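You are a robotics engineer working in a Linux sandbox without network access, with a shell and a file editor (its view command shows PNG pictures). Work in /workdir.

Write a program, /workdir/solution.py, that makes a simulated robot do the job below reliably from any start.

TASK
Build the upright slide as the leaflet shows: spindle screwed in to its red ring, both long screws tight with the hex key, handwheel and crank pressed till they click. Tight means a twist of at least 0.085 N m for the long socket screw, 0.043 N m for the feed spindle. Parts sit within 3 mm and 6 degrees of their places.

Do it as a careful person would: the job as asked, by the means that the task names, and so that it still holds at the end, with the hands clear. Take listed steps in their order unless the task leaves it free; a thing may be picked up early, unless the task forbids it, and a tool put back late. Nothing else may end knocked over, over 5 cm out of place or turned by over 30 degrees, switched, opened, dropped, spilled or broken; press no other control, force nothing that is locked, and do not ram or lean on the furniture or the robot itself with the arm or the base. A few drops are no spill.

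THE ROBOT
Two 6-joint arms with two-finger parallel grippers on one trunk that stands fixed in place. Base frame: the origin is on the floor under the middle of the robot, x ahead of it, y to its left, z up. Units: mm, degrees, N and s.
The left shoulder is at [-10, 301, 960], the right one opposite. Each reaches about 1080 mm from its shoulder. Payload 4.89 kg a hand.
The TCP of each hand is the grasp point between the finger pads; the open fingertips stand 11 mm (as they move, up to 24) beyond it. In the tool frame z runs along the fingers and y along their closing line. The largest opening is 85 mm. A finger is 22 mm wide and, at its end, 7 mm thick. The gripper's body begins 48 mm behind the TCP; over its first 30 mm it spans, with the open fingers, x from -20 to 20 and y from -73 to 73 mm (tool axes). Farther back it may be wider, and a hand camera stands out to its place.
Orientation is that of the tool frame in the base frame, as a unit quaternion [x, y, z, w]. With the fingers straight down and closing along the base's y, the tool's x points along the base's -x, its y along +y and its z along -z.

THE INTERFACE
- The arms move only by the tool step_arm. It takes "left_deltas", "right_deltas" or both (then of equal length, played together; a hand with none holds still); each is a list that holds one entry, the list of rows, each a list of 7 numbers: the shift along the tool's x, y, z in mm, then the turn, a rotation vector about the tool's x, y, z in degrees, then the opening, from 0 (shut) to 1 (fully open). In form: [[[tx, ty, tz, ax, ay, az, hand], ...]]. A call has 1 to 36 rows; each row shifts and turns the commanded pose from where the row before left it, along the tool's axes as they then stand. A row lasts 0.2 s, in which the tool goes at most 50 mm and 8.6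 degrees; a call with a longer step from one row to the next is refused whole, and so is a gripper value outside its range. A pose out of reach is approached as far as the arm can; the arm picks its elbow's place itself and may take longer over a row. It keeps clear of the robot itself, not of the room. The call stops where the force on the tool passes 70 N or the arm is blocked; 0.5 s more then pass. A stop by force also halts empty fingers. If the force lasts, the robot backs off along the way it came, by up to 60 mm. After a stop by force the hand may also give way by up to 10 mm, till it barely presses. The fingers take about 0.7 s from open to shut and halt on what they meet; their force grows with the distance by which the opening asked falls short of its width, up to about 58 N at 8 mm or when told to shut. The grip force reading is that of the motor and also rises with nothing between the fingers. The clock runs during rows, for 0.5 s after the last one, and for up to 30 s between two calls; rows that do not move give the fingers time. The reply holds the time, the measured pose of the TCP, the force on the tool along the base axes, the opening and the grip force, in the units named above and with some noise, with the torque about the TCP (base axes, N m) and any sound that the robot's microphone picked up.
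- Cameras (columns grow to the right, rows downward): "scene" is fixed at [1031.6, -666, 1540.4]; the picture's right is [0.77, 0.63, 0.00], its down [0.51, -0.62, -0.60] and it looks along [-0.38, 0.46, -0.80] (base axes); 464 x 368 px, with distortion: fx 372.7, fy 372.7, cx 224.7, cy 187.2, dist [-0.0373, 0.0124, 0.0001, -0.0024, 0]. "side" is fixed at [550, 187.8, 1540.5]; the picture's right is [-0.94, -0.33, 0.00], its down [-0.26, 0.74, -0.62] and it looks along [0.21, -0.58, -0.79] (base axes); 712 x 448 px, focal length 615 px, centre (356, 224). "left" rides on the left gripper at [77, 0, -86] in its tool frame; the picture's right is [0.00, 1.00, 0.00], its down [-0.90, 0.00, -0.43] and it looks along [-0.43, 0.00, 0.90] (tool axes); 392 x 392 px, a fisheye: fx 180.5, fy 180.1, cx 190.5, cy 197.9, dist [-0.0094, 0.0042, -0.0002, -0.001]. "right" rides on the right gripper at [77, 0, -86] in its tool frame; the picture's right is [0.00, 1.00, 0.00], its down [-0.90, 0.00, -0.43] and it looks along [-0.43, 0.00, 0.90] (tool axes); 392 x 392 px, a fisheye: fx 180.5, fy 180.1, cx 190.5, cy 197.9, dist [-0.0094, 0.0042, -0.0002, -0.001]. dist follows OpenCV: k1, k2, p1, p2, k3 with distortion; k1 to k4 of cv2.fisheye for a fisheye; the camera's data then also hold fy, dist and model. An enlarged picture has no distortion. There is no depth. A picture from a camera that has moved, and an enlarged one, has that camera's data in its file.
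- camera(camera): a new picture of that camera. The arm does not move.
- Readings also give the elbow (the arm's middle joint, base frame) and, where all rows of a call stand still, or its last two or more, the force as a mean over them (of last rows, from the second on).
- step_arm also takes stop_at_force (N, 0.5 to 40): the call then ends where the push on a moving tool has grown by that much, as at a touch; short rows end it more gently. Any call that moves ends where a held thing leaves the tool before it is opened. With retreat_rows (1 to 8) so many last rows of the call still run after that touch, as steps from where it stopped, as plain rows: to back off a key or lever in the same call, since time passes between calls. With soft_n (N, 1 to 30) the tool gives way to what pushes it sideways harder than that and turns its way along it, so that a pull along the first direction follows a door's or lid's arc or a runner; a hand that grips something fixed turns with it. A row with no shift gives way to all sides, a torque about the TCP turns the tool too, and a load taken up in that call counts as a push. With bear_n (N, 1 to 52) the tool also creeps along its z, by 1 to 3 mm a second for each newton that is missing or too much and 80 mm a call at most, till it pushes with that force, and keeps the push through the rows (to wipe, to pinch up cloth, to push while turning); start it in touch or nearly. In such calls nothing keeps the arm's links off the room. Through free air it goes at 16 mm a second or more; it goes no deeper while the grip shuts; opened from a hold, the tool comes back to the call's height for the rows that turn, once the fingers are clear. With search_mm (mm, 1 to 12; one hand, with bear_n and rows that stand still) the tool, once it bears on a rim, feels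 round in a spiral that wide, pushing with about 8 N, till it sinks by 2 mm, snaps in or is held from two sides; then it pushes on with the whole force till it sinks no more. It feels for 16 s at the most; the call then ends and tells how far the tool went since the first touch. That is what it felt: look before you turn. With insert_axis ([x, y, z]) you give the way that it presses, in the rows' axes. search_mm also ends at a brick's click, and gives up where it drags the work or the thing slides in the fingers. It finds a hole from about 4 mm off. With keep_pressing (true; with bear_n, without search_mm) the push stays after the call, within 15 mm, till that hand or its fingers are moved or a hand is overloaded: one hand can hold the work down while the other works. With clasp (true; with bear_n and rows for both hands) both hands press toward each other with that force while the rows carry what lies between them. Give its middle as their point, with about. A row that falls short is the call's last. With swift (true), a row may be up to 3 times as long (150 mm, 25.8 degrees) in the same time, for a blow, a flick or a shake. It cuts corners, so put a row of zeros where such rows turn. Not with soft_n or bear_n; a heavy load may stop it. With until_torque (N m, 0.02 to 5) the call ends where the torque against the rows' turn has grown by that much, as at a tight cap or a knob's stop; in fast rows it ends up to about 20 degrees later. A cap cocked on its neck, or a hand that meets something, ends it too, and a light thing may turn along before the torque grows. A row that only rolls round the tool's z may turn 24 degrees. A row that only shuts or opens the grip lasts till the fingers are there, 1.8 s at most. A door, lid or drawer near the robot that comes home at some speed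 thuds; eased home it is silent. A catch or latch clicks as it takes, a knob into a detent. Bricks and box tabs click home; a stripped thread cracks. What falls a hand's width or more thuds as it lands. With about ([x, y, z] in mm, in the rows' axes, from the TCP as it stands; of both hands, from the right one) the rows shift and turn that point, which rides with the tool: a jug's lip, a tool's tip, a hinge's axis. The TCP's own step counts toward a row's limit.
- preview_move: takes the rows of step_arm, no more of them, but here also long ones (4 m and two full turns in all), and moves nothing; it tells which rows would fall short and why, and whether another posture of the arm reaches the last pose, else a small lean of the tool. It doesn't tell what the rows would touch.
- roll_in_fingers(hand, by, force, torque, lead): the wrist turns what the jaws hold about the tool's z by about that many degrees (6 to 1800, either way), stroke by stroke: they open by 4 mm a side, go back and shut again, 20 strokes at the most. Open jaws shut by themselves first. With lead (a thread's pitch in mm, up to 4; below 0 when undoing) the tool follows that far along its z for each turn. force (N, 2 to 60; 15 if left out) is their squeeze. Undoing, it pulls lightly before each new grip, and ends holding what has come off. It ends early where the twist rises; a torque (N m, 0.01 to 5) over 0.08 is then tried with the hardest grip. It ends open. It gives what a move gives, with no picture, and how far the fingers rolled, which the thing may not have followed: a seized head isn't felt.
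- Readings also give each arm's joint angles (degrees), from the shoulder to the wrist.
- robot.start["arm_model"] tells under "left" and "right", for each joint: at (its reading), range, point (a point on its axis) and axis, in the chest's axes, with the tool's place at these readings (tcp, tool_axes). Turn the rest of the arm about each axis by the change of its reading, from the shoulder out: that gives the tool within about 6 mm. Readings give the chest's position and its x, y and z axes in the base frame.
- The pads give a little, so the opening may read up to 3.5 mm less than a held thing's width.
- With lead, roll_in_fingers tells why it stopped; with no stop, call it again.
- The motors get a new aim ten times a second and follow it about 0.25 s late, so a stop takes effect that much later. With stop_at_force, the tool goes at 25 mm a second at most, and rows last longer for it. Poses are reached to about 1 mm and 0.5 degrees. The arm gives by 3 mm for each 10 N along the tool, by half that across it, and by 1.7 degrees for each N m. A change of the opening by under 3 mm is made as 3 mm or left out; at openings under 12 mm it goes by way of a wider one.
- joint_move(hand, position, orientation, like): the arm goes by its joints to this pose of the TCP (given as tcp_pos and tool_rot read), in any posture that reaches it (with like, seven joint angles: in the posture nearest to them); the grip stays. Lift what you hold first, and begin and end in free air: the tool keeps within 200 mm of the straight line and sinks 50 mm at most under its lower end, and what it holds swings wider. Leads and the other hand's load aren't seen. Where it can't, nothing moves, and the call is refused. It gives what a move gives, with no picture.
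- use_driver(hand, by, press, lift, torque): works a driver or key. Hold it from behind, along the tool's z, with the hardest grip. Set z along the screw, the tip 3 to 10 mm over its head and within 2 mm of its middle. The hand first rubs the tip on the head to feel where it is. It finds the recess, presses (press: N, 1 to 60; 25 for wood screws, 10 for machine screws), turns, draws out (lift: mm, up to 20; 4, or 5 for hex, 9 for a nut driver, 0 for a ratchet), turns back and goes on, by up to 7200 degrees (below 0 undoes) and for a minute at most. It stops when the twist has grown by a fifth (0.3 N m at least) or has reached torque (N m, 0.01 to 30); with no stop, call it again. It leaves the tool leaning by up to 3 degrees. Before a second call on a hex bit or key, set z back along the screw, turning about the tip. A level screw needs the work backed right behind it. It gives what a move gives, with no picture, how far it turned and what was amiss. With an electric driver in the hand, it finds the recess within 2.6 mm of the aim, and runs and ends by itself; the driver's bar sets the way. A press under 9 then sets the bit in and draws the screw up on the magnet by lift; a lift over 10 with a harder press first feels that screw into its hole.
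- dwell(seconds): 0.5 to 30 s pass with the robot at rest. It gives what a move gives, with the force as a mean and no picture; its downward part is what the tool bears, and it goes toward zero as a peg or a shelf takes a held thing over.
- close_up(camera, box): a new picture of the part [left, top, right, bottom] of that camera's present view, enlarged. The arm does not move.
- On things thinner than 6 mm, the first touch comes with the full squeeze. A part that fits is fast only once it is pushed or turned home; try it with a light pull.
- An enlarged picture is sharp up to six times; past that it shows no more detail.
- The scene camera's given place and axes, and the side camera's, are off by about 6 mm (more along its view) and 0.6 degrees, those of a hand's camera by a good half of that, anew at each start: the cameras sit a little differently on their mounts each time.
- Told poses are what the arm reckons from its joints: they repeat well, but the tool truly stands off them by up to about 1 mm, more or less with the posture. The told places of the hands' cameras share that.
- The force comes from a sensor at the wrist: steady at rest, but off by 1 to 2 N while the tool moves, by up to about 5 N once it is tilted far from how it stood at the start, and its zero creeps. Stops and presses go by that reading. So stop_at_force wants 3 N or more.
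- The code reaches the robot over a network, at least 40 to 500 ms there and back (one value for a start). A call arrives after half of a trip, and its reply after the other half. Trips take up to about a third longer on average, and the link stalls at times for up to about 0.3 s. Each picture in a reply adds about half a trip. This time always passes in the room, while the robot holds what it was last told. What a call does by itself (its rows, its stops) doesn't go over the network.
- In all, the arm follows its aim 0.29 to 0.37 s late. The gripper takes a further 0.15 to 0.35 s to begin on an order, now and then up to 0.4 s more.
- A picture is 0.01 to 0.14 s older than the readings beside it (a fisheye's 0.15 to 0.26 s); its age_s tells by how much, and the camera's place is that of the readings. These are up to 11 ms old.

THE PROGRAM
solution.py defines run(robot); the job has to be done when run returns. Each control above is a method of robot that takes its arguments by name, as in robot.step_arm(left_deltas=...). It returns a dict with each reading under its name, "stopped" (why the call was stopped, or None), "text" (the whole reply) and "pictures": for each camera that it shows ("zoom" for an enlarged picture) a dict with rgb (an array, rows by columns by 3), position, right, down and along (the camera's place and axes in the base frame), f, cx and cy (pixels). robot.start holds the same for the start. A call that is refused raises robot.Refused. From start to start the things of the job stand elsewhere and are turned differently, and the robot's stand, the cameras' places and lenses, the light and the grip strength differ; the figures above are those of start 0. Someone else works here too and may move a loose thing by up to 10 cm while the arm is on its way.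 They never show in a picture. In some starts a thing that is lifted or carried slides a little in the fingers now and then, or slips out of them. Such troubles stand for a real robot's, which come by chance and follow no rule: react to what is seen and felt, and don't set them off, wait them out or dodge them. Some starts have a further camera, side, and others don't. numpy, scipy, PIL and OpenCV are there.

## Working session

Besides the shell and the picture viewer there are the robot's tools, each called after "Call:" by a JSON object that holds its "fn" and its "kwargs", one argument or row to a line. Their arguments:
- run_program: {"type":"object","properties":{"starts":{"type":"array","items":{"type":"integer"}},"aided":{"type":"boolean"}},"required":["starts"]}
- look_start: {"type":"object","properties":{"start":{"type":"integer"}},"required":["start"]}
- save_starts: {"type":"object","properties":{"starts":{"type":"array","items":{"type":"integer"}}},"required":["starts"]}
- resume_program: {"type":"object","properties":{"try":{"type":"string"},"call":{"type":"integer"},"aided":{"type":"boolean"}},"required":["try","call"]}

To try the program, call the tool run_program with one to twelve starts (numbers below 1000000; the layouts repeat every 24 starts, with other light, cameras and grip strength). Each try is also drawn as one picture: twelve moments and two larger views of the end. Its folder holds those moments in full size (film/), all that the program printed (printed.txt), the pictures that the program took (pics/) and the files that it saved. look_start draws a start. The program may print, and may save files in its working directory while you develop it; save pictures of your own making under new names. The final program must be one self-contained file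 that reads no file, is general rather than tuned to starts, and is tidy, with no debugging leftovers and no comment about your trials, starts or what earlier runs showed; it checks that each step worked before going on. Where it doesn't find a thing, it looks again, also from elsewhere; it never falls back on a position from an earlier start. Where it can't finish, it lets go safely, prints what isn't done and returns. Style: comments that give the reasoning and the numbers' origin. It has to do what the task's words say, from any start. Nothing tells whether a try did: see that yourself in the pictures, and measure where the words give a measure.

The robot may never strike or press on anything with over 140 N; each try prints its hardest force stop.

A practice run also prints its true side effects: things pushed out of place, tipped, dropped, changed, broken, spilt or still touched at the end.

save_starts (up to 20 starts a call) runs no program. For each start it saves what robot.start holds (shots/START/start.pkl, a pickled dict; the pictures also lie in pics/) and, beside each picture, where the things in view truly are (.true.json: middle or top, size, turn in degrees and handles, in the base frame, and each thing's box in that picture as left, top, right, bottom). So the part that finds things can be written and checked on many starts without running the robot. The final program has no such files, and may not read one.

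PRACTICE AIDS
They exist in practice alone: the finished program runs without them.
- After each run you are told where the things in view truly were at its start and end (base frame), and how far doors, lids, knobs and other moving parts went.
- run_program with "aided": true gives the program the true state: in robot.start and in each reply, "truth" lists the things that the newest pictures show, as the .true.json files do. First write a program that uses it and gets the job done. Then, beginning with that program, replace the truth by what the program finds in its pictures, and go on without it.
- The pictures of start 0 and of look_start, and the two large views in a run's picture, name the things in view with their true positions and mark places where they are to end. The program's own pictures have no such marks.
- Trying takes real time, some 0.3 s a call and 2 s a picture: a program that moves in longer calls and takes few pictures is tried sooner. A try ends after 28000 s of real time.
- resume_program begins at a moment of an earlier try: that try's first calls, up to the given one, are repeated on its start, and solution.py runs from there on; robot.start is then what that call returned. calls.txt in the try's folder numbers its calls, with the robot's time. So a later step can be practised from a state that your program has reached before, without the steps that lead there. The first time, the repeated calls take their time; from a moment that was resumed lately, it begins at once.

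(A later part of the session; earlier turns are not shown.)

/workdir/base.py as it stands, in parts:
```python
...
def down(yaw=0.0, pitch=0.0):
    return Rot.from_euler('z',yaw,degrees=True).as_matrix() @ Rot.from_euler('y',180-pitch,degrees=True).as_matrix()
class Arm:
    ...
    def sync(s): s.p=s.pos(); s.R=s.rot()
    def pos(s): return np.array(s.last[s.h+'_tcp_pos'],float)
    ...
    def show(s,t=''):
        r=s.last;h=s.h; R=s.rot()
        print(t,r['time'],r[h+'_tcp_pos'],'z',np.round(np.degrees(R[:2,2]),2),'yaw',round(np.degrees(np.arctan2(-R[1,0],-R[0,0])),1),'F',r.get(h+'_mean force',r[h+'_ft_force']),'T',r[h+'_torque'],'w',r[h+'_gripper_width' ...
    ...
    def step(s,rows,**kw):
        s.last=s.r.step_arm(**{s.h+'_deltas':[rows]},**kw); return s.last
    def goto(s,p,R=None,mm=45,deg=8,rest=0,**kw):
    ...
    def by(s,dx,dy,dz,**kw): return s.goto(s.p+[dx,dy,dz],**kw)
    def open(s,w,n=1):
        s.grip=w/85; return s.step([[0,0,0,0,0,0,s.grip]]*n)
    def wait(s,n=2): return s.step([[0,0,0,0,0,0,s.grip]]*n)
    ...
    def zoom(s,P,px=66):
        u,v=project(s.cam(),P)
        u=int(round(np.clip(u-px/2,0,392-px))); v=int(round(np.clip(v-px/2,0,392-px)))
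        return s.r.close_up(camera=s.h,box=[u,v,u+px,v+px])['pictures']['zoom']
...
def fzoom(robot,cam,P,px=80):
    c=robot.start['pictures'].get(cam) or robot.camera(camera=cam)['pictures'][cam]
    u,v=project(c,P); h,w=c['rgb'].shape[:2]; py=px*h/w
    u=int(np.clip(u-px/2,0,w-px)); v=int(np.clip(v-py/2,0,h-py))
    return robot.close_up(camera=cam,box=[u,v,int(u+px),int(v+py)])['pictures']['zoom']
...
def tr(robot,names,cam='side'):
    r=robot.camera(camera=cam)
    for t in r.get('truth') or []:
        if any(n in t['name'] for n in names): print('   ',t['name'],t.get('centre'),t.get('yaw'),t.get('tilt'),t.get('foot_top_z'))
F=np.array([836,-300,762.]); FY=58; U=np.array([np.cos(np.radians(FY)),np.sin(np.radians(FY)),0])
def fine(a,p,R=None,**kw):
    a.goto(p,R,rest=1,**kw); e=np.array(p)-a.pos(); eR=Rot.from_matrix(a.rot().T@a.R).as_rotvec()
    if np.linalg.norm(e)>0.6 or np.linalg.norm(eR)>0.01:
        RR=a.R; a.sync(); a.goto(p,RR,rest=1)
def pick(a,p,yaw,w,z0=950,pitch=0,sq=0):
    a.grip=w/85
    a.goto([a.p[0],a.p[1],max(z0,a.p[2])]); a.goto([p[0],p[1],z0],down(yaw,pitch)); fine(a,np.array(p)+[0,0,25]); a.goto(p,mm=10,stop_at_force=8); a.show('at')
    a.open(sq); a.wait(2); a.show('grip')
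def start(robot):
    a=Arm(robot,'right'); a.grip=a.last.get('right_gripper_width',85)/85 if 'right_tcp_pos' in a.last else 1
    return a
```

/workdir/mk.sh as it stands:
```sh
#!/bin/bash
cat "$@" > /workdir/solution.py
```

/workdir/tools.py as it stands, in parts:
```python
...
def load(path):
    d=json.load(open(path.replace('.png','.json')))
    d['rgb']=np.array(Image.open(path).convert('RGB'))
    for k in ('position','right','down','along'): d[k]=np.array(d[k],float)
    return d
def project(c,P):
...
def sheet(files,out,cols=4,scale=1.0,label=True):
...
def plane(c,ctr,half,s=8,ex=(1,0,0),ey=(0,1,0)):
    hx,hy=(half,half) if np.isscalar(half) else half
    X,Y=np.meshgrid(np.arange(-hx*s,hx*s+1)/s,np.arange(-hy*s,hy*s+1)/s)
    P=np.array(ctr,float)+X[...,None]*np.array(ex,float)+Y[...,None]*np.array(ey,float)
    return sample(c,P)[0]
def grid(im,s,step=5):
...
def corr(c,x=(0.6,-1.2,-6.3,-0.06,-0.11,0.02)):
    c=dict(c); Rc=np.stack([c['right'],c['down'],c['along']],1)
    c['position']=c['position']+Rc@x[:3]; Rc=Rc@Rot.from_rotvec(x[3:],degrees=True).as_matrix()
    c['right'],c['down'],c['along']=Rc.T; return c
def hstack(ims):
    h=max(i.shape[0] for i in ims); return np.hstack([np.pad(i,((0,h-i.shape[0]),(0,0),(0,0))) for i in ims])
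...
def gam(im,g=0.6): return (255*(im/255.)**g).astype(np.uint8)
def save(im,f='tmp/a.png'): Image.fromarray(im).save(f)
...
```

Call:
{"fn": "resume_program", "kwargs": {
  "try": "011_start0",
  "call": 39,
  "aided": true
}}

```text
start 0: the program ran to its end; ended at 160 s after 52 calls; force stops 0; side effects: slide table is still touched; picture: runs/012_start0/film.png
truly, at the start (base frame, mm): slide foot middle [836.0, -300.0, 751.0], turned 58.0 degrees; guide column middle [685.0, -190.0, 794.0], turned -90.0 degrees; red buffer ring middle [665.0, -272.0, 744.0], turned 32.0 degrees; guide column middle [730.0, -190.0, 794.0], turned -90.0 degrees; red buffer ring middle [836.0, -531.0, 744.0], turned -68.0 degrees; slide table middle [633.0, -77.0, 761.0], turned -90.0 degrees; thrust ring middle [671.0, -317.0, 743.0], turned 68.0 degrees; head plate middle [703.0, -364.0, 748.0], turned -175.0 degrees; graduated collar middle [652.0, -508.0, 746.0], turned -6.0 degrees; long socket screw middle [684.0, -122.0, 806.0], turned -90.0 degrees; long socket screw middle [720.0, -122.0, 806.0], turned -90.0 degrees; feed spindle middle [775.0, -190.0, 786.0], turned -90.0 degrees; slide handwheel middle [710.0, -440.0, 748.0], turned 87.0 degrees; crank handle middle [613.0, -183.0, 746.0], turned 57.0 degrees; stepped shaft middle [680.0, -10.0, 774.0], turned -90.0 degrees; short shaft middle [715.0, -10.0, 767.0], turned -90.0 degrees
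truly, at the end (base frame, mm): slide foot middle [836.0, -300.0, 751.0], turned 58.0 degrees; guide column middle [849.0, -280.0, 802.0], turned -16.0 degrees; red buffer ring middle [849.0, -281.0, 766.0], turned 101.0 degrees; guide column middle [822.0, -321.0, 802.0], turned -16.0 degrees; red buffer ring middle [823.0, -321.0, 766.0], turned -21.0 degrees; slide table middle [834.0, -297.0, 873.0], turned -122.0 degrees; thrust ring middle [671.0, -317.0, 743.0], turned 68.0 degrees; head plate middle [703.0, -364.0, 748.0], turned -175.0 degrees; graduated collar middle [652.0, -508.0, 746.0], turned -6.0 degrees; long socket screw middle [684.0, -122.0, 806.0], turned -90.0 degrees; long socket screw middle [720.0, -122.0, 806.0], turned -90.0 degrees; feed spindle middle [775.0, -190.0, 786.0], turned -90.0 degrees; slide handwheel middle [710.0, -440.0, 748.0], turned 87.0 degrees; crank handle middle [613.0, -183.0, 746.0], turned 57.0 degrees; blue hex key middle [776.0, -122.0, 797.0], turned -90.0 degrees; leaflet middle [1089.0, -281.0, 873.0], turned -89.0 degrees
at 96.6 [664.9, -272.2, 763.3] z [-0.12 -0.23] yaw -0.2 F [0.4, 0.4, 0.1] T [-0.07, 0.06, 0.01] w 42.3 0.1 
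grip 99.9 [664.9, -272.3, 763.3] z [-0.34  0.23] yaw -0.2 F [0.66, 1.11, 0.15] T [-0.14, 0.08, 0.01] w 23.2 57.3 
above 105.8 [848.9, -279.3, 881.0] z [ 0.27 -0.24] yaw 58.2 F [0.6, -0.3, 0.1] T [0.02, 0.06, 0.01] w 23.2 57.8 
ins 109.4 [849.1, -279.4, 812.3] z [ 0.27 -0.24] yaw 58.2 F [0.3, 0.8, 0.3] T [-0.16, 0.05, -0.01] w 23.2 58.4 
rel 112.0 [849.1, -279.4, 812.3] z [ 0.27 -0.24] yaw 58.2 F [0.35, 0.8, 0.31] T [-0.13, 0.06, 0.0] w 40.0 0.0 
    slide foot [836.0, -300.0, 751.0] 58.0 0 [740.0, 762.0]
    guide column [849.0, -280.0, 802.0] -16.0 0 [752.0, 852.0]
    red buffer ring [849.0, -281.0, 766.0] 101.0 0 [762.0, 770.0]
    guide column [823.0, -321.0, 802.0] -16.0 0 [752.0, 852.0]
    red buffer ring [836.0, -531.0, 744.0] -68.0 0 [740.0, 748.0]
at 121.6 [836.3, -530.3, 763.0] z [-0.11  0.23] yaw 0.1 F [0.4, 0.9, 0.0] T [-0.12, 0.05, 0.0] w 42.9 0.1 
grip 124.3 [836.3, -530.3, 762.9] z [-0.11  0.23] yaw 0.1 F [0.43, 0.7, 0.22] T [-0.1, 0.07, -0.01] w 23.2 57.3 
above 130.1 [822.5, -320.2, 880.7] z [-0.26 -0.01] yaw 58.0 F [-0.1, 0.3, 0.0] T [-0.07, -0.02, 0.01] w 23.2 57.8 
ins 133.7 [822.6, -320.5, 812.7] z [0.19 0.37] yaw 58.0 F [-0.1, 0.3, 0.3] T [-0.06, -0.02, 0.01] w 23.2 57.5 
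rel 136.2 [822.5, -320.5, 812.6] z [0.19 0.37] yaw 58.0 F [0.04, 0.35, 0.27] T [-0.07, 0.0, 0.01] w 40.0 0.1 
    slide foot [836.0, -300.0, 751.0] 58.0 0 [740.0, 762.0]
    guide column [849.0, -280.0, 802.0] -16.0 0 [752.0, 852.0]
    red buffer ring [849.0, -281.0, 766.0] 101.0 0 [762.0, 770.0]
    guide column [823.0, -321.0, 802.0] -16.0 0 [752.0, 852.0]
    red buffer ring [823.0, -321.0, 766.0] -21.0 0 [762.0, 770.0]
at 147.8 [633.7, -77.3, 783.0] z [-0.08  0.24] yaw -90.2 F [0.2, -0.7, 0.6] T [0.09, 0.03, 0.01] w 54.8 0.2 
grip 150.4 [633.7, -77.4, 783.0] z [-0.08  0.24] yaw -90.2 F [0.02, -0.58, 0.99] T [0.1, 0.01, 0.0] w 33.9 58.3 
above 157.8 [833.6, -297.5, 899.3] z [-0.16  0.04] yaw -122.2 F [0.7, 0.1, -1.7] T [-0.02, 0.11, 0.0] w 33.9 57.6 
    slide table [834.0, -297.0, 878.0] -122.0 0 [856.0, 899.0]
ins 159.4 [834.0, -297.6, 894.6] z [-0.1  -0.06] yaw -122.2 F [0.8, 0.3, 1.1] T [-0.08, 0.16, -0.01] w 33.9 57.9 stopped in row 4 (right hand): the force on the tool changed by as much as was asked; the commanded pose now lies on the row's line, as far along as t
    slide table [834.0, -297.0, 873.0] -122.0 1 [851.0, 894.0]
```

```bash
cd /workdir && python3 -c "
from tools import *
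fs=sorted(glob.glob('runs/012_start0/pics/*zoom.png'))[-4:]; sheet(fs,'tmp/a.png',2,0.7)"; tail -12 runs/012_start0/calls.txt
```

```text
80 149.3 s step_arm
81 150.4 s step_arm
82 151.9 s step_arm
83 154.1 s step_arm
84 155.6 s step_arm
85 156.7 s step_arm
86 157.8 s step_arm
87 157.9 s close_up
88 158.0 s camera
89 159.4 s step_arm
90 159.4 s close_up
91 159.6 s camera
```

View /workdir/tmp/a.png

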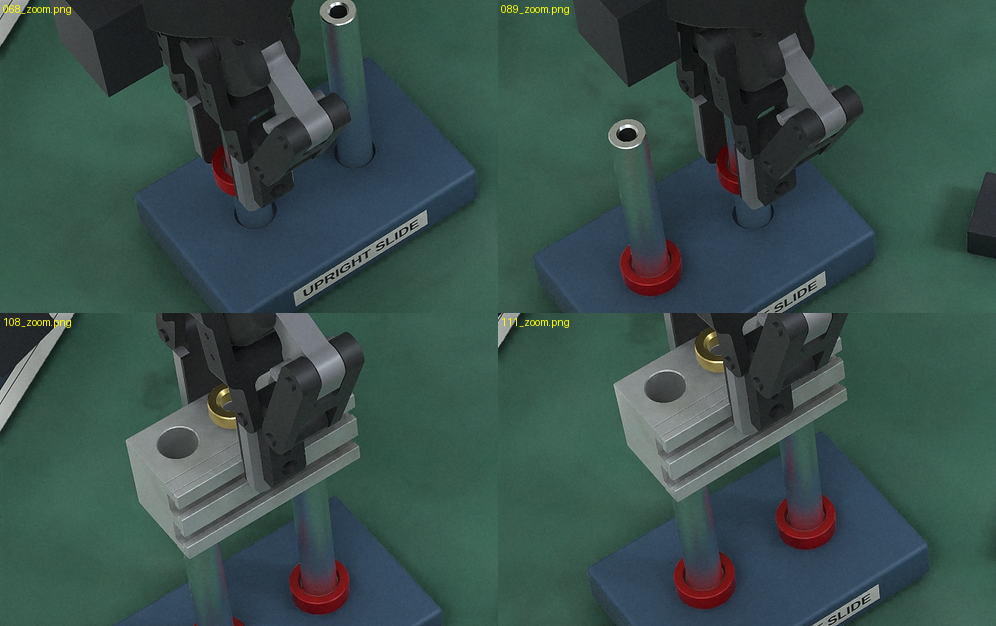

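```bash
cd /workdir && cat > t1.py <<'EOF'
def run(robot):
    r=robot.dwell(seconds=0.5); robot.start.update({k:v for k,v in r.items() if k!='pictures'})
    a=Arm(robot,'right'); a.grip=0
    a.step([[0,0,0,0,0,0,a.grip]]*5,bear_n=8,search_mm=3); a.show('search'); a.sync(); tr(robot,['table','foot','column'])
    a.goto([a.p[0],a.p[1],805],mm=5,stop_at_force=10,soft_n=3); a.show('ins')
    tr(robot,['table','foot','column'])
    if a.pos()[2]>816: return
    a.open(55); a.wait(2); a.sync(); a.by(0,0,130)
    pick(a,[775,-190,829],0,35,z0=930)
    a.by(0,0,50,mm=15); a.by(0,0,100); a.show('lifted')
    a.goto([F[0],F[1],a.p[2]],down(FY)); fine(a,[F[0],F[1],812+85+6]); a.show('above')
    fzoom(robot,'side',F+[0,0,80],130)
    a.by(0,0,-25,mm=3,stop_at_force=6); a.show('ins'); tr(robot,['spindle','table'])
    fzoom(robot,'side',F+[0,0,80],130)
EOF
./mk.sh base.py t1.py
```

```text
(no output)
```

Call:
{"fn": "resume_program", "kwargs": {
  "try": "012_start0",
  "call": 91,
  "aided": true
}}

```text
start 0: the program ran to its end; ended at 180 s after 5 calls; force stops 0; side effects: slide table is still touched; picture: runs/013_start0/film.png
truly, at the start (base frame, mm): slide foot middle [836.0, -300.0, 751.0], turned 58.0 degrees; guide column middle [685.0, -190.0, 794.0], turned -90.0 degrees; red buffer ring middle [665.0, -272.0, 744.0], turned 32.0 degrees; guide column middle [730.0, -190.0, 794.0], turned -90.0 degrees; red buffer ring middle [836.0, -531.0, 744.0], turned -68.0 degrees; slide table middle [633.0, -77.0, 761.0], turned -90.0 degrees; thrust ring middle [671.0, -317.0, 743.0], turned 68.0 degrees; head plate middle [703.0, -364.0, 748.0], turned -175.0 degrees; graduated collar middle [652.0, -508.0, 746.0], turned -6.0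 degrees; long socket screw middle [684.0, -122.0, 806.0], turned -90.0 degrees; long socket screw middle [720.0, -122.0, 806.0], turned -90.0 degrees; feed spindle middle [775.0, -190.0, 786.0], turned -90.0 degrees; slide handwheel middle [710.0, -440.0, 748.0], turned 87.0 degrees; crank handle middle [613.0, -183.0, 746.0], turned 57.0 degrees; stepped shaft middle [680.0, -10.0, 774.0], turned -90.0 degrees; short shaft middle [715.0, -10.0, 767.0], turned -90.0 degrees
truly, at the end (base frame, mm): slide foot middle [836.0, -300.0, 751.0], turned 58.0 degrees; guide column middle [848.0, -280.0, 802.0], turned -17.0 degrees; red buffer ring middle [849.0, -280.0, 766.0], turned 100.0 degrees; guide column middle [821.0, -321.0, 802.0], turned -17.0 degrees; red buffer ring middle [823.0, -321.0, 766.0], turned -21.0 degrees; slide table middle [832.0, -298.0, 872.0], turned -122.0 degrees; thrust ring middle [671.0, -317.0, 743.0], turned 68.0 degrees; head plate middle [703.0, -364.0, 748.0], turned -175.0 degrees; graduated collar middle [652.0, -508.0, 746.0], turned -6.0 degrees; long socket screw middle [684.0, -122.0, 806.0], turned -90.0 degrees; long socket screw middle [720.0, -122.0, 806.0], turned -90.0 degrees; feed spindle middle [775.0, -190.0, 786.0], turned -90.0 degrees; slide handwheel middle [710.0, -440.0, 748.0], turned 87.0 degrees; crank handle middle [613.0, -183.0, 746.0], turned 57.0 degrees; blue hex key middle [776.0, -122.0, 797.0], turned -90.0 degrees; leaflet middle [1089.0, -281.0, 873.0], turned -89.0 degrees
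search 178.1 [831.8, -297.6, 894.4] z [-0.05 -0.16] yaw -123.0 F [-0.09, 0.32, 5.97] T [-0.2, 0.16, 0.02] w 33.9 57.7  the right tool went since the first touch: [-2.2, 0.1, -0.1]
    slide foot [836.0, -300.0, 751.0] 58.0 0 [740.0, 762.0]
    guide column [849.0, -280.0, 802.0] -17.0 0 [752.0, 852.0]
    guide column [821.0, -321.0, 802.0] -17.0 2 [752.0, 852.0]
    slide table [832.0, -297.0, 873.0] -123.0 1 [851.0, 894.0]
ins 179.4 [831.8, -297.8, 893.8] z [ 0.02 -0.51] yaw -122.2 F [0.1, 0.7, 0.1] T [-0.14, 0.03, 0.0] w 33.6 58.1 stopped in row 3 (right hand): the force on the tool changed by as much as was asked; the commanded pose now lies on the row's line, as far along as t
    slide foot [836.0, -300.0, 751.0] 58.0 0 [740.0, 762.0]
    guide column [848.0, -280.0, 802.0] -17.0 0 [752.0, 852.0]
    guide column [821.0, -321.0, 802.0] -17.0 2 [752.0, 852.0]
    slide table [832.0, -298.0, 872.0] -122.0 2 [850.0, 894.0]
```

```bash
cd /workdir && cat > t1.py <<'EOF'
def run(robot):
    r=robot.dwell(seconds=0.5); robot.start.update({k:v for k,v in r.items() if k!='pictures'})
    a=Arm(robot,'right'); a.grip=0
    a.by(0,0,5,rest=1); a.sync(); tr(robot,['table','foot','column'])
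    p0=a.p.copy()
    for d in ((-0.6,-1.2),(-1.5,-0.5),(0.3,-1.5),(-1.3,-2),(0.5,0),(-1,0.6)):
        fine(a,p0+[*d,0],down(FY-180)); a.show('peck')
        a.goto(a.p-[0,0,15],mm=3,stop_at_force=5); a.show('   ->')
        if a.pos()[2]<890: break
        a.by(0,0,5)
    tr(robot,['table','foot','column'])
    a.goto([a.p[0],a.p[1],805],mm=5,stop_at_force=10,soft_n=3); a.show('ins')
    tr(robot,['table','foot','column'])
    if a.pos()[2]>816: return
    a.open(55); a.wait(2); a.sync(); a.by(0,0,130)
    pick(a,[775,-190,829],0,35,z0=930)
    a.by(0,0,50,mm=15); a.by(0,0,100); a.show('lifted')
    G=F+[0,-0.5,0]
    a.goto([G[0],G[1],a.p[2]],down(FY)); fine(a,[G[0],G[1],812+85+6]); a.show('above')
    fzoom(robot,'side',F+[0,0,80],130)
    a.by(0,0,-25,mm=3,stop_at_force=6); a.show('ins'); tr(robot,['spindle','table'])
    fzoom(robot,'side',F+[0,0,80],130)
EOF
./mk.sh base.py t1.py
```

```text
(no output)
```

Call:
{"fn": "resume_program", "kwargs": {
  "try": "012_start0",
  "call": 91,
  "aided": true
}}

```text
start 0: the program ran to its end; ended at 199 s after 31 calls; force stops 0; side effects: slide screw is still touched; picture: runs/014_start0/film.png
truly, at the start (base frame, mm): slide foot middle [836.0, -300.0, 751.0], turned 58.0 degrees; guide column middle [685.0, -190.0, 794.0], turned -90.0 degrees; red buffer ring middle [665.0, -272.0, 744.0], turned 32.0 degrees; guide column middle [730.0, -190.0, 794.0], turned -90.0 degrees; red buffer ring middle [836.0, -531.0, 744.0], turned -68.0 degrees; slide table middle [633.0, -77.0, 761.0], turned -90.0 degrees; thrust ring middle [671.0, -317.0, 743.0], turned 68.0 degrees; head plate middle [703.0, -364.0, 748.0], turned -175.0 degrees; graduated collar middle [652.0, -508.0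, 746.0], turned -6.0 degrees; long socket screw middle [684.0, -122.0, 806.0], turned -90.0 degrees; long socket screw middle [720.0, -122.0, 806.0], turned -90.0 degrees; feed spindle middle [775.0, -190.0, 786.0], turned -90.0 degrees; slide handwheel middle [710.0, -440.0, 748.0], turned 87.0 degrees; crank handle middle [613.0, -183.0, 746.0], turned 57.0 degrees; stepped shaft middle [680.0, -10.0, 774.0], turned -90.0 degrees; short shaft middle [715.0, -10.0, 767.0], turned -90.0 degrees
truly, at the end (base frame, mm): slide foot middle [836.0, -300.0, 751.0], turned 58.0 degrees; guide column middle [849.0, -280.0, 802.0], turned -16.0 degrees; guide column middle [823.0, -321.0, 802.0], turned -19.0 degrees; red buffer ring middle [823.0, -321.0, 766.0], turned -21.0 degrees; slide table middle [833.0, -298.0, 791.0], turned -122.0 degrees; thrust ring middle [671.0, -317.0, 743.0], turned 68.0 degrees; head plate middle [703.0, -364.0, 748.0], turned -175.0 degrees; graduated collar middle [652.0, -508.0, 746.0], turned -6.0 degrees; long socket screw middle [684.0, -122.0, 806.0], turned -90.0 degrees; long socket screw middle [720.0, -122.0, 806.0], turned -90.0 degrees; feed spindle middle [836.0, -300.0, 853.0], turned -32.0 degrees; slide handwheel middle [710.0, -440.0, 748.0], turned 87.0 degrees; crank handle middle [613.0, -183.0, 746.0], turned 57.0 degrees; blue hex key middle [776.0, -124.0, 797.0], turned -90.0 degrees; leaflet middle [1089.0, -281.0, 873.0], turned -89.0 degrees; cover screw middle [820.0, -10.0, 761.0], turned -90.0 degrees
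    slide foot [836.0, -300.0, 751.0] 58.0 0 [740.0, 762.0]
    guide column [849.0, -280.0, 802.0] -16.0 0 [752.0, 852.0]
    guide column [823.0, -321.0, 802.0] -16.0 0 [752.0, 852.0]
    slide table [834.0, -297.0, 877.0] -122.0 1 [856.0, 898.0]
peck 164.3 [833.0, -298.1, 898.5] z [ 0.57 -0.08] yaw -121.7 F [0.1, 0.1, -1.8] T [-0.01, 0.02, -0.01] w 33.9 57.5 
   -> 165.7 [833.3, -298.6, 894.7] z [ 0.37 -0.19] yaw -121.7 F [-0.1, 0.1, 0.4] T [-0.08, 0.02, 0.02] w 33.9 57.8 stopped in row 4 (right hand): the force on the tool changed by as much as was asked; the commanded pose now lies on the row's line, as far along as t
peck 167.7 [832.7, -297.8, 898.6] z [ 0.41 -0.03] yaw -121.7 F [0.8, 0.3, -2.0] T [-0.03, 0.1, 0.01] w 33.9 57.5 
   -> 169.5 [832.8, -297.9, 884.0] z [ 0.41 -0.03] yaw -121.7 F [0.2, 0.3, -1.9] T [-0.08, 0.04, 0.02] w 33.9 57.2 
    slide foot [836.0, -300.0, 751.0] 58.0 0 [740.0, 762.0]
    guide column [849.0, -280.0, 802.0] -16.0 0 [752.0, 852.0]
    guide column [823.0, -321.0, 802.0] -16.0 1 [752.0, 852.0]
    slide table [833.0, -298.0, 862.0] -122.0 1 [841.0, 883.0]
ins 173.4 [832.3, -297.9, 812.8] z [0.36 0.07] yaw -121.7 F [-0.5, -0.3, -1.1] T [0.01, 0.07, 0.0] w 33.9 58.1 stopped in row 16 (right hand): the force on the tool changed by as much as was asked; the commanded pose now lies on the row's line, as far along as 
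    slide foot [836.0, -300.0, 751.0] 58.0 0 [740.0, 762.0]
    guide column [849.0, -280.0, 802.0] -16.0 0 [752.0, 852.0]
    guide column [823.0, -321.0, 802.0] -18.0 0 [752.0, 852.0]
    slide table [833.0, -298.0, 791.0] -122.0 0 [770.0, 813.0]
at 186.8 [775.4, -190.2, 831.7] z [-0.11  0.23] yaw -0.1 F [0.2, -1.7, 4.2] T [0.19, 0.08, 0.02] w 35.1 0.0 
grip 189.6 [774.7, -189.6, 829.6] z [ 0.34 -0.11] yaw -0.1 F [0.51, 0.29, 0.22] T [-0.05, 0.05, 0.0] w 9.9 58.0 
lifted 192.6 [774.6, -190.2, 979.6] z [ 0.23 -0.11] yaw -0.1 F [0.2, -0.1, -0.8] T [-0.01, 0.02, -0.03] w 9.9 57.3 
above 197.4 [836.4, -299.7, 903.2] z [-0.06  0.1 ] yaw 58.2 F [0.2, -0.6, 0.2] T [0.07, 0.02, -0.02] w 9.9 57.7 
ins 199.1 [836.3, -300.0, 895.4] z [-0.01  0.26] yaw 58.0 F [-0.5, 0.0, 0.7] T [-0.04, -0.03, 0.01] w 9.9 57.7 stopped in row 5 (right hand): the force on the tool changed by as much as was asked; the commanded pose now lies on the row's line, as far along as t
    slide table [833.0, -298.0, 791.0] -122.0 0 [770.0, 812.0]
    feed spindle [836.0, -300.0, 853.0] -32.0 0 [810.0, 895.0]
```

```bash
cd /workdir && tail -3 runs/014_start0/calls.txt; cat > t1.py <<'EOF'
def txt(r): print('   >>',r['stopped'],'|',*[l for l in r['text'].split('\n') if not l.startswith(('left','right_','time','chest','stopped'))])
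def run(robot):
    r=robot.dwell(seconds=0.5); robot.start.update({k:v for k,v in r.items() if k!='pictures'})
    a=Arm(robot,'right'); a.grip=0
    for k in range(4):
        a.last=robot.roll_in_fingers(hand='right',by=900 if k==0 else 1800,force=20,torque=0.1,lead=1.5); a.show('roll'); txt(a.last)
        tr(robot,['spindle','table','foot'])
        fzoom(robot,'side',F+[0,0,80],130)
        if a.last['stopped']: break
EOF
./mk.sh base.py t1.py
```

```text
120 199.1 s step_arm
121 199.2 s camera
122 199.3 s close_up
```

Call:
{"fn": "resume_program", "kwargs": {
  "try": "014_start0",
  "call": 122,
  "aided": true
}}

```text
start 0: the program ran to its end; ended at 354 s after 13 calls; force stops 0; side effects: none; picture: runs/015_start0/film.png
truly, at the start (base frame, mm): slide foot middle [836.0, -300.0, 751.0], turned 58.0 degrees; guide column middle [685.0, -190.0, 794.0], turned -90.0 degrees; red buffer ring middle [665.0, -272.0, 744.0], turned 32.0 degrees; guide column middle [730.0, -190.0, 794.0], turned -90.0 degrees; red buffer ring middle [836.0, -531.0, 744.0], turned -68.0 degrees; slide table middle [633.0, -77.0, 761.0], turned -90.0 degrees; thrust ring middle [671.0, -317.0, 743.0], turned 68.0 degrees; head plate middle [703.0, -364.0, 748.0], turned -175.0 degrees; graduated collar middle [652.0, -508.0, 746.0], turned -6.0 degrees; long socket screw middle [684.0, -122.0, 806.0], turned -90.0 degrees; long socket screw middle [720.0, -122.0, 806.0], turned -90.0 degrees; feed spindle middle [775.0, -190.0, 786.0], turned -90.0 degrees; slide handwheel middle [710.0, -440.0, 748.0], turned 87.0 degrees; crank handle middle [613.0, -183.0, 746.0], turned 57.0 degrees; stepped shaft middle [680.0, -10.0, 774.0], turned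 -90.0 degrees; short shaft middle [715.0, -10.0, 767.0], turned -90.0 degrees
truly, at the end (base frame, mm): slide foot middle [836.0, -300.0, 751.0], turned 58.0 degrees; guide column middle [849.0, -280.0, 802.0], turned -13.0 degrees; guide column middle [823.0, -321.0, 802.0], turned -19.0 degrees; red buffer ring middle [823.0, -321.0, 766.0], turned -21.0 degrees; slide table middle [832.0, -299.0, 791.0], turned -123.0 degrees; thrust ring middle [671.0, -317.0, 743.0], turned 68.0 degrees; head plate middle [703.0, -364.0, 748.0], turned -175.0 degrees; graduated collar middle [652.0, -508.0, 746.0], turned -6.0 degrees; long socket screw middle [684.0, -122.0, 806.0], turned -90.0 degrees; long socket screw middle [720.0, -122.0, 806.0], turned -90.0 degrees; feed spindle middle [836.0, -301.0, 844.0], turned -33.0 degrees; slide handwheel middle [710.0, -440.0, 748.0], turned 87.0 degrees; crank handle middle [613.0, -183.0, 746.0], turned 57.0 degrees; blue hex key middle [776.0, -124.0, 797.0], turned -90.0 degrees; leaflet middle [1089.0, -281.0, 873.0], turned -89.0 degrees; cover screw middle [820.0, -10.0, 761.0], turned -90.0 degrees
roll 254.1 [836.0, -300.9, 891.9] z [-0.39 -0.48] yaw -122.2 F [0.8, 0.4, -0.06] T [-0.07, 0.11, 0.02] w 15.7 0.0  fingers rolled: 900.0 strokes: 6
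   >> None | fingers rolled: 900.0 strokes: 6
    slide foot [836.0, -300.0, 751.0] 58.0 0 [740.0, 762.0]
    slide table [833.0, -298.0, 791.0] -123.0 0 [770.0, 812.0]
    feed spindle [836.0, -300.0, 849.0] 148.0 0 [806.0, 891.0]
roll 316.2 [835.3, -300.4, 888.2] z [-1.11 -0.27] yaw -152.3 F [0.07, -0.43, -0.16] T [0.05, 0.03, 0.01] w 15.7 0.0  fingers rolled: 930.0 strokes: 6
   >> None | fingers rolled: 930.0 strokes: 6
    slide foot [836.0, -300.0, 751.0] 58.0 0 [740.0, 762.0]
    slide table [833.0, -298.0, 791.0] -124.0 0 [770.0, 812.0]
    feed spindle [836.0, -300.0, 845.0] -61.0 0 [802.0, 887.0]
roll 353.8 [836.2, -300.7, 886.6] z [-0.89 -0.08] yaw -90.4 F [-0.26, 0.34, 0.14] T [-0.05, -0.07, 0.0] w 15.1 0.2 the twist at the wrist rose to the torque asked for fingers rolled: 310.0 strokes: 4
   >> the twist at the wrist rose to the torque asked for | fingers rolled: 310.0 strokes: 4
    slide foot [836.0, -300.0, 751.0] 58.0 0 [740.0, 762.0]
    slide table [832.0, -299.0, 791.0] -123.0 0 [770.0, 812.0]
    feed spindle [836.0, -301.0, 844.0] -33.0 0 [801.0, 886.0]
```

```bash
cd /workdir && tail -1 runs/015_start0/calls.txt; cat >> base.py <<'EOF'
def txt(r): print('   >>',r['stopped'],'|',*[l for l in r['text'].split('\n') if not l.startswith(('left','right_','time','chest','stopped'))])
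def begin(robot):
    r=robot.dwell(seconds=0.5); robot.start.update({k:v for k,v in r.items() if k!='pictures'})
    return Arm(robot,'right')
def peck(a,p0,R,depth,ok,offs,f=5):
    for d in offs:
        fine(a,np.array(p0)+[*d,0],R)
        a.goto(a.p-[0,0,depth],mm=3,stop_at_force=f); a.show('   peck %s'%(d,))
        if a.pos()[2]<ok: return True
        a.goto([a.p[0],a.p[1],p0[2]])
    return False
RING=[(0,0),(-1,0),(0,-1),(1,0),(0,1),(-1,-1),(1,-1),(1,1),(-1,1),(-2,0),(0,-2),(2,0),(0,2)]
EOF
cat > t1.py <<'EOF'
def run(robot):
    a=begin(robot); a.grip=30/85; a.by(0,0,60)
    G=np.array([835.7,-300.4,0])
    pick(a,[671,-317,762.5],0,38,z0=940)
    a.by(0,0,180); a.goto([G[0],G[1],a.p[2]],down(FY)); fine(a,[G[0],G[1],886+23+5]); a.show('above')
    a.goto([G[0],G[1],860],mm=4,stop_at_force=6); a.show('ins'); tr(robot,['thrust','spindle'])
    fzoom(robot,'side',F+[0,0,90],130)
    a.open(36); a.wait(2); a.by(0,0,80); tr(robot,['thrust','spindle'])
    pick(a,[703,-364,764],5,52,z0=940)
    a.by(0,0,180); a.goto([G[0],G[1],a.p[2]],down(FY)); fine(a,[G[0],G[1],886+24+5]); a.show('above')
    a.goto([G[0],G[1],860],mm=4,stop_at_force=8,soft_n=3); a.show('ins'); tr(robot,['head','thrust','spindle','column'])
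    fzoom(robot,'side',F+[0,0,90],130)
    a.step([[0,0,0,0,0,0,a.grip]]*5,bear_n=10); a.show('bear'); tr(robot,['head'])
    a.open(52); a.wait(2); a.sync(); a.by(0,0,80); tr(robot,['head','thrust','spindle','column'])
    fzoom(robot,'side',F+[0,0,90],100)
    pick(a,[684,-122,875],0,32,z0=940)
    a.zoom(a.pos()+[0,0,-50],130)
    a.by(0,0,45,mm=15); a.by(0,0,100,rest=2); tr(robot,['socket'])
    a.zoom(a.pos()+[0,0,-70],130); fzoom(robot,'side',a.pos()+[0,0,-60],200)
EOF
./mk.sh base.py t1.py
```

```text
135 354.1 s close_up
```

Call:
{"fn": "resume_program", "kwargs": {
  "try": "015_start0",
  "call": 135,
  "aided": true
}}

```text
start 0: the program ran to its end; ended at 421 s after 56 calls; force stops 0; side effects: slide tie a is still touched; picture: runs/016_start0/film.png
truly, at the start (base frame, mm): slide foot middle [836.0, -300.0, 751.0], turned 58.0 degrees; guide column middle [685.0, -190.0, 794.0], turned -90.0 degrees; red buffer ring middle [665.0, -272.0, 744.0], turned 32.0 degrees; guide column middle [730.0, -190.0, 794.0], turned -90.0 degrees; red buffer ring middle [836.0, -531.0, 744.0], turned -68.0 degrees; slide table middle [633.0, -77.0, 761.0], turned -90.0 degrees; thrust ring middle [671.0, -317.0, 743.0], turned 68.0 degrees; head plate middle [703.0, -364.0, 748.0], turned -175.0 degrees; graduated collar middle [652.0, -508.0, 746.0], turned -6.0 degrees; long socket screw middle [684.0, -122.0, 806.0], turned -90.0 degrees; long socket screw middle [720.0, -122.0, 806.0], turned -90.0 degrees; feed spindle middle [775.0, -190.0, 786.0], turned -90.0 degrees; slide handwheel middle [710.0, -440.0, 748.0], turned 87.0 degrees; crank handle middle [613.0, -183.0, 746.0], turned 57.0 degrees; stepped shaft middle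 [680.0, -10.0, 774.0], turned -90.0 degrees; short shaft middle [715.0, -10.0, 767.0], turned -90.0 degrees
truly, at the end (base frame, mm): slide foot middle [836.0, -300.0, 751.0], turned 58.0 degrees; guide column middle [849.0, -280.0, 802.0], turned -13.0 degrees; guide column middle [823.0, -321.0, 802.0], turned -19.0 degrees; slide table middle [832.0, -298.0, 791.0], turned -123.0 degrees; thrust ring middle [836.0, -300.0, 848.0], turned 130.0 degrees; head plate middle [836.0, -300.0, 856.0], turned -123.0 degrees; graduated collar middle [652.0, -508.0, 746.0], turned -6.0 degrees; long socket screw middle [684.0, -122.0, 951.0], turned -90.0 degrees; long socket screw middle [720.0, -122.0, 806.0], turned -90.0 degrees; feed spindle middle [836.0, -301.0, 844.0], turned -33.0 degrees; slide handwheel middle [710.0, -440.0, 748.0], turned 87.0 degrees; crank handle middle [613.0, -183.0, 746.0], turned 57.0 degrees; blue hex key middle [776.0, -124.0, 797.0], turned -90.0 degrees; stepped shaft middle [680.0, -10.0, 774.0], turned -90.0 degrees; black shaft middle [750.0, -10.0, 777.0], turned -90.0 degrees; short shaft middle [715.0, -10.0, 767.0], turned -90.0 degrees
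.6, -317.0, 762.9] z [-0.23  0.  ] yaw -0.0 F [0.04, -0.39, 0.66] T [0.03, -0.05, 0.01] w 18.8 57.8 
above 371.9 [835.4, -300.4, 914.0] z [-0.06  0.1 ] yaw 58.0 F [0.3, -0.4, 0.3] T [0.04, 0.05, 0.01] w 18.8 58.0 
ins 375.4 [835.7, -300.2, 866.5] z [-0.11  0.2 ] yaw 58.0 F [-0.2, -0.4, 0.7] T [0.07, -0.03, 0.02] w 18.8 57.4 stopped in row 14 (right hand): the force on the tool changed by as much as was asked; the commanded pose now lies on the row's line, as far along as 
    thrust ring [836.0, -300.0, 848.0] 130.0 0 [844.0, 851.0]
    feed spindle [836.0, -301.0, 844.0] -33.0 0 [801.0, 886.0]
    thrust ring [836.0, -300.0, 848.0] 130.0 0 [844.0, 851.0]
    feed spindle [836.0, -301.0, 844.0] -33.0 0 [801.0, 886.0]
at 387.5 [702.6, -363.7, 764.2] z [-0.23 -0.01] yaw 4.9 F [-0.1, 0.7, 0.4] T [-0.11, -0.04, 0.02] w 51.9 0.1 
grip 390.9 [702.6, -363.6, 764.3] z [-0.12  0.11] yaw 4.9 F [-0.83, 0.62, 0.05] T [-0.13, -0.07, 0.02] w 31.9 57.5 
above 396.8 [835.7, -300.7, 915.8] z [-0.06  0.1 ] yaw 58.2 F [-0.6, 0.6, -0.7] T [-0.11, -0.1, 0.02] w 31.9 58.0 
ins 400.1 [835.6, -300.9, 871.8] z [-0.16  0.04] yaw 58.2 F [-0.6, -0.5, 1.3] T [-0.01, -0.02, 0.01] w 31.9 57.5 stopped in row 14 (right hand): the force on the tool changed by as much as was asked; the commanded pose now lies on the row's line, as far along as 
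    guide column [849.0, -280.0, 802.0] -13.0 0 [752.0, 852.0]
    guide column [823.0, -321.0, 802.0] -19.0 0 [752.0, 852.0]
    thrust ring [836.0, -300.0, 848.0] 130.0 0 [844.0, 851.0]
    head plate [836.0, -301.0, 856.0] -122.0 0 [848.0, 864.0]
    feed spindle [836.0, -301.0, 844.0] -33.0 0 [801.0, 886.0]
bear 402.2 [835.8, -300.9, 871.8] z [-0.16  0.04] yaw 58.2 F [-1.43, -0.25, 7.4] T [-0.03, 0.1, 0.01] w 31.9 57.4 
    head plate [836.0, -301.0, 856.0] -122.0 0 [848.0, 864.0]
    guide column [849.0, -280.0, 802.0] -13.0 0 [752.0, 852.0]
    guide column [823.0, -321.0, 802.0] -19.0 0 [752.0, 852.0]
    thrust ring [836.0, -300.0, 848.0] 130.0 0 [844.0, 851.0]
    head plate [836.0, -300.0, 856.0] -123.0 0 [848.0, 864.0]
    feed spindle [836.0, -301.0, 844.0] -33.0 0 [801.0, 886.0]
at 414.2 [684.1, -121.9, 875.1] z [-0.23  0.23] yaw -0.1 F [-0.3, -0.6, -0.1] T [0.06, -0.04, 0.02] w 32.5 0.0 
grip 416.8 [684.1, -121.9, 874.9] z [-0.23  0.23] yaw -0.1 F [-0.4, -0.47, -0.01] T [0.05, -0.08, 0.02] w 9.6 58.1 
    long socket screw [684.0, -122.0, 951.0] -90.0 2 [889.0, 1013.0]
    long socket screw [720.0, -122.0, 806.0] -90.0 2 [744.0, 868.0]
```

```bash
cd /workdir;  python3 -c "
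from tools import *
fs=sorted(glob.glob('runs/016_start0/pics/*zoom.png'))[-6:]; sheet(fs,'tmp/a.png',3,0.7)"; tail -1 runs/016_start0/calls.txt
```

```text
191 420.4 s close_up
```

View /workdir/tmp/a.png

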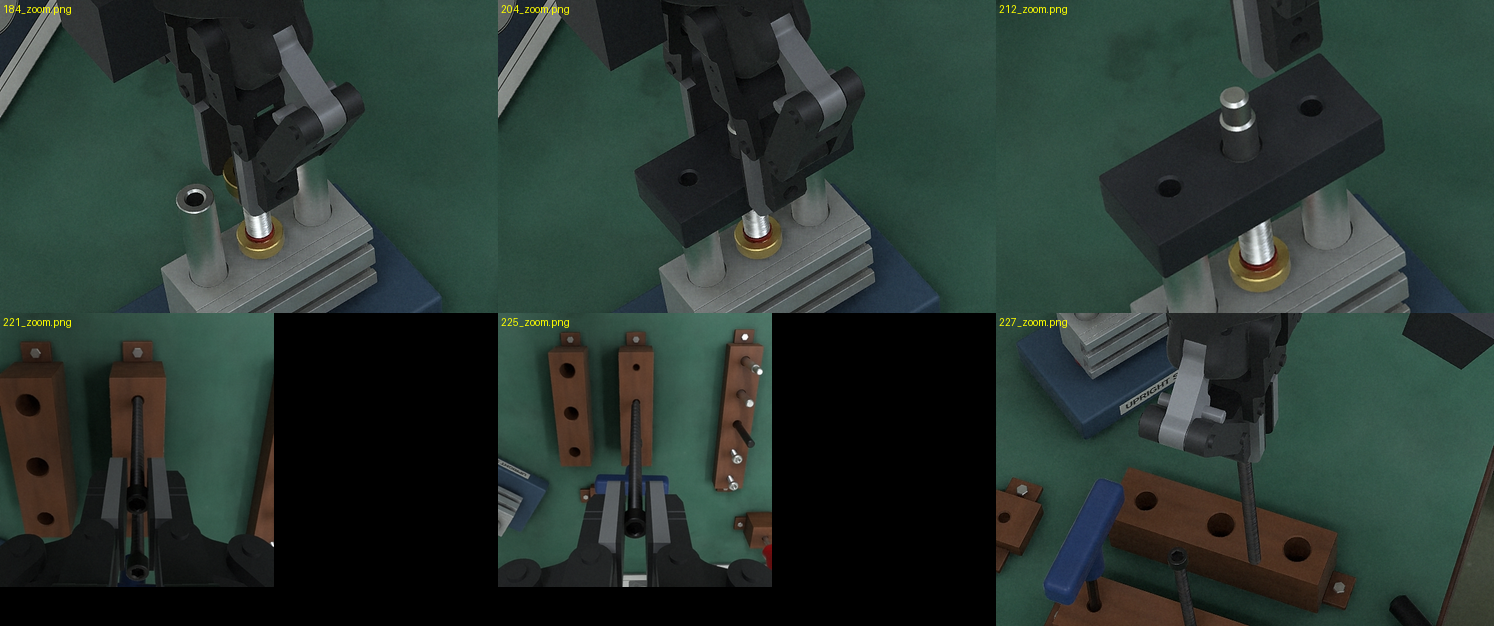

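```bash
cd /workdir && python3 -c "
from tools import *
c=corr(load('runs/016_start0/pics/225_zoom.png'))
print(c['position'],c['along'],c['f'])
im=cv2.resize(c['rgb'][100:340,150:240],None,fx=4,fy=4,interpolation=cv2.INTER_CUBIC)
for P in ([684.1,-121.9,889],[686.1,-121.9,889],[684.1,-121.9,1013],[682.1,-121.9,1013]):
    r=3 if P[2]<900 else 5
    t=np.linspace(0,6.28,60); uv=(project(c,np.array(P)+r*np.stack([np.cos(t),np.sin(t),0*t],1))-[150,100]+0.5)*4-0.5
    for q in uv: cv2.circle(im,tuple(np.round(q).astype(int)),0,(255,255,0) if P[0]==684.1 else (255,0,0))
save(gam(im))
"; grep -n "" runs/016_start0/printed.txt | head -3
```

```text
[ 603.42789 -122.30486 1110.5873 ] [ 4.27641345e-01 -5.23501369e-04 -9.03956326e-01] 492.4
1:at 364.2 [670.6, -317.0, 762.9] z [-0.23  0.  ] yaw -0.0 F [0.0, -0.2, 0.4] T [0.03, -0.01, 0.02] w 38.3 0.0 
2:grip 366.8 [670.6, -317.0, 762.9] z [-0.23  0.  ] yaw -0.0 F [0.04, -0.39, 0.66] T [0.03, -0.05, 0.01] w 18.8 57.8 
3:above 371.9 [835.4, -300.4, 914.0] z [-0.06  0.1 ] yaw 58.0 F [0.3, -0.4, 0.3] T [0.04, 0.05, 0.01] w 18.8 58.0 
```

View /workdir/tmp/a.png

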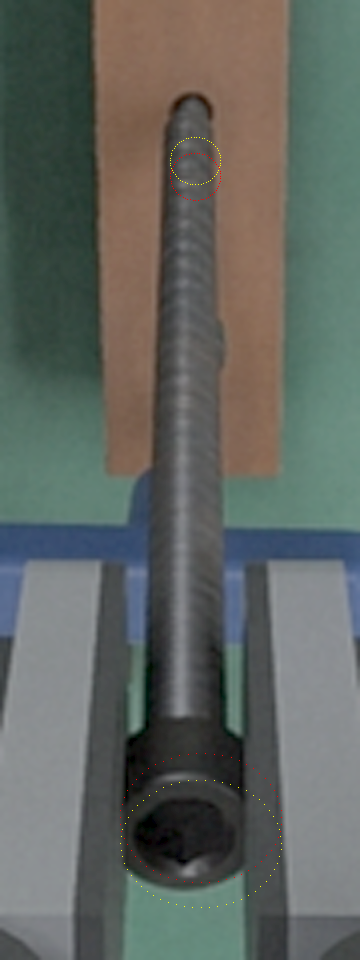

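```bash
cd /workdir && python3 -c "
from tools import *
c=corr(load('runs/016_start0/pics/225_zoom.png'))
print(json.load(open('runs/016_start0/pics/225_zoom.json')))
a=grid(gam(plane(c,[683,-122,1013],12,16)),16,2)
c2=corr(load('runs/016_start0/pics/221_zoom.png'))
b=grid(gam(plane(c2,[683,-122,868],12,16)),16,2)
b2=grid(gam(plane(c2,[719,-122,868],12,16)),16,2)
c3=corr(load('runs/010_start0/pics/067_zoom.png'))
d=grid(gam(plane(c3,[719,-122,868],12,16)),16,2)
save(hstack([a,b,b2,d]))
"
```

```text
{'position': [607.2, -122.9, 1105.4], 'right': [0.0023, 1.0, 0.0027], 'down': [0.9044, -0.0033, 0.4267], 'along': [0.4267, 0.0014, -0.9044], 'f': 492.4, 'cx': 197.5, 'cy': 185.6, 'age_s': 0.16}
```

View /workdir/tmp/a.png

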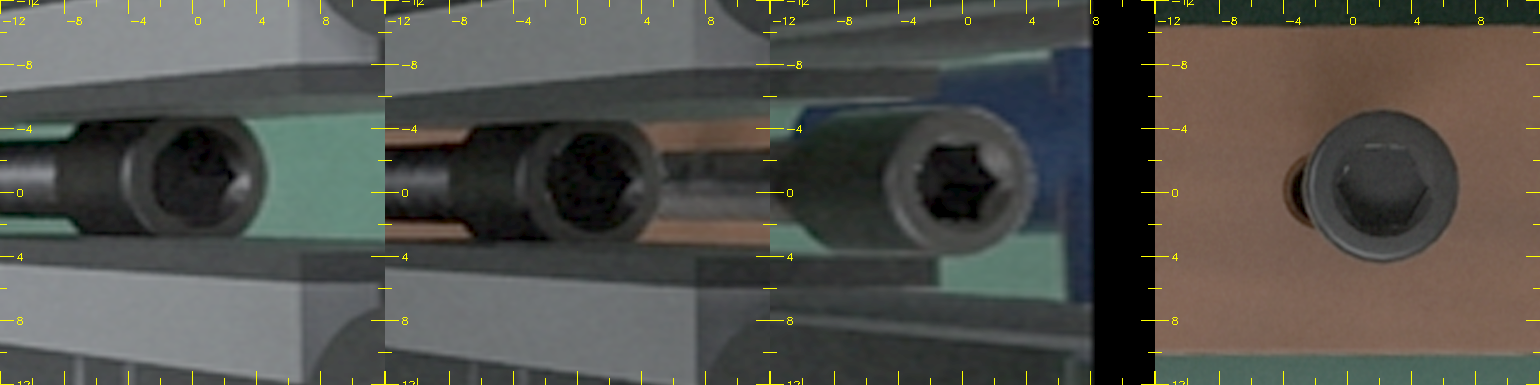

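```bash
cd /workdir && cat > t1.py <<'EOF'
def run(robot):
    a=begin(robot); a.grip=0
    G=np.array([835.8,-300.6,0]); u=np.array([np.cos(np.radians(57.5)),np.sin(np.radians(57.5)),0])
    def put(sg,hx,tx):
        H=G+sg*24*u
        R=down(FY-90)@Rot.from_euler('y',-np.arctan2(tx-hx,124)).as_matrix()
        tip=np.array([tx,0,131.]); print(R@(tip-[hx,0,7]))
        p=np.array([H[0],H[1],864+5])-R@tip
        a.goto([p[0],p[1],1030],R); 
        fine(a,p,R); fzoom(robot,'side',F+[0,0,110],100); tr(robot,['socket'])
        peck(a,p,R,15,p[2]-10,RING,4)
        a.goto([a.p[0],a.p[1],870],mm=5,stop_at_force=5,soft_n=2); a.show('ins'); tr(robot,['socket','head'])
        fzoom(robot,'side',F+[0,0,110],100)
        a.open(22); a.wait(2); a.sync(); a.by(0,0,80); tr(robot,['socket','head'])
    put(1,0.8,-2.3)
    pick(a,[720,-122,875],0,32,z0=960)
    a.by(0,0,45,mm=15); a.by(0,0,110,rest=2); tr(robot,['socket'])
    put(-1,0.8,-2.3)
    pick(a,[776,-123,854],90,40,z0=960)
    a.by(0,0,45,mm=15); a.by(0,0,110,rest=2); tr(robot,['key'])
    H=G+24*u
    a.goto([H[0],H[1],a.p[2]],down(FY)); fine(a,[H[0],H[1],877+110+5]); a.show('over'); fzoom(robot,'side',F+[0,0,110],100);tr(robot,['socket','key'])
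EOF
./mk.sh base.py t1.py
```

```text
(no output)
```

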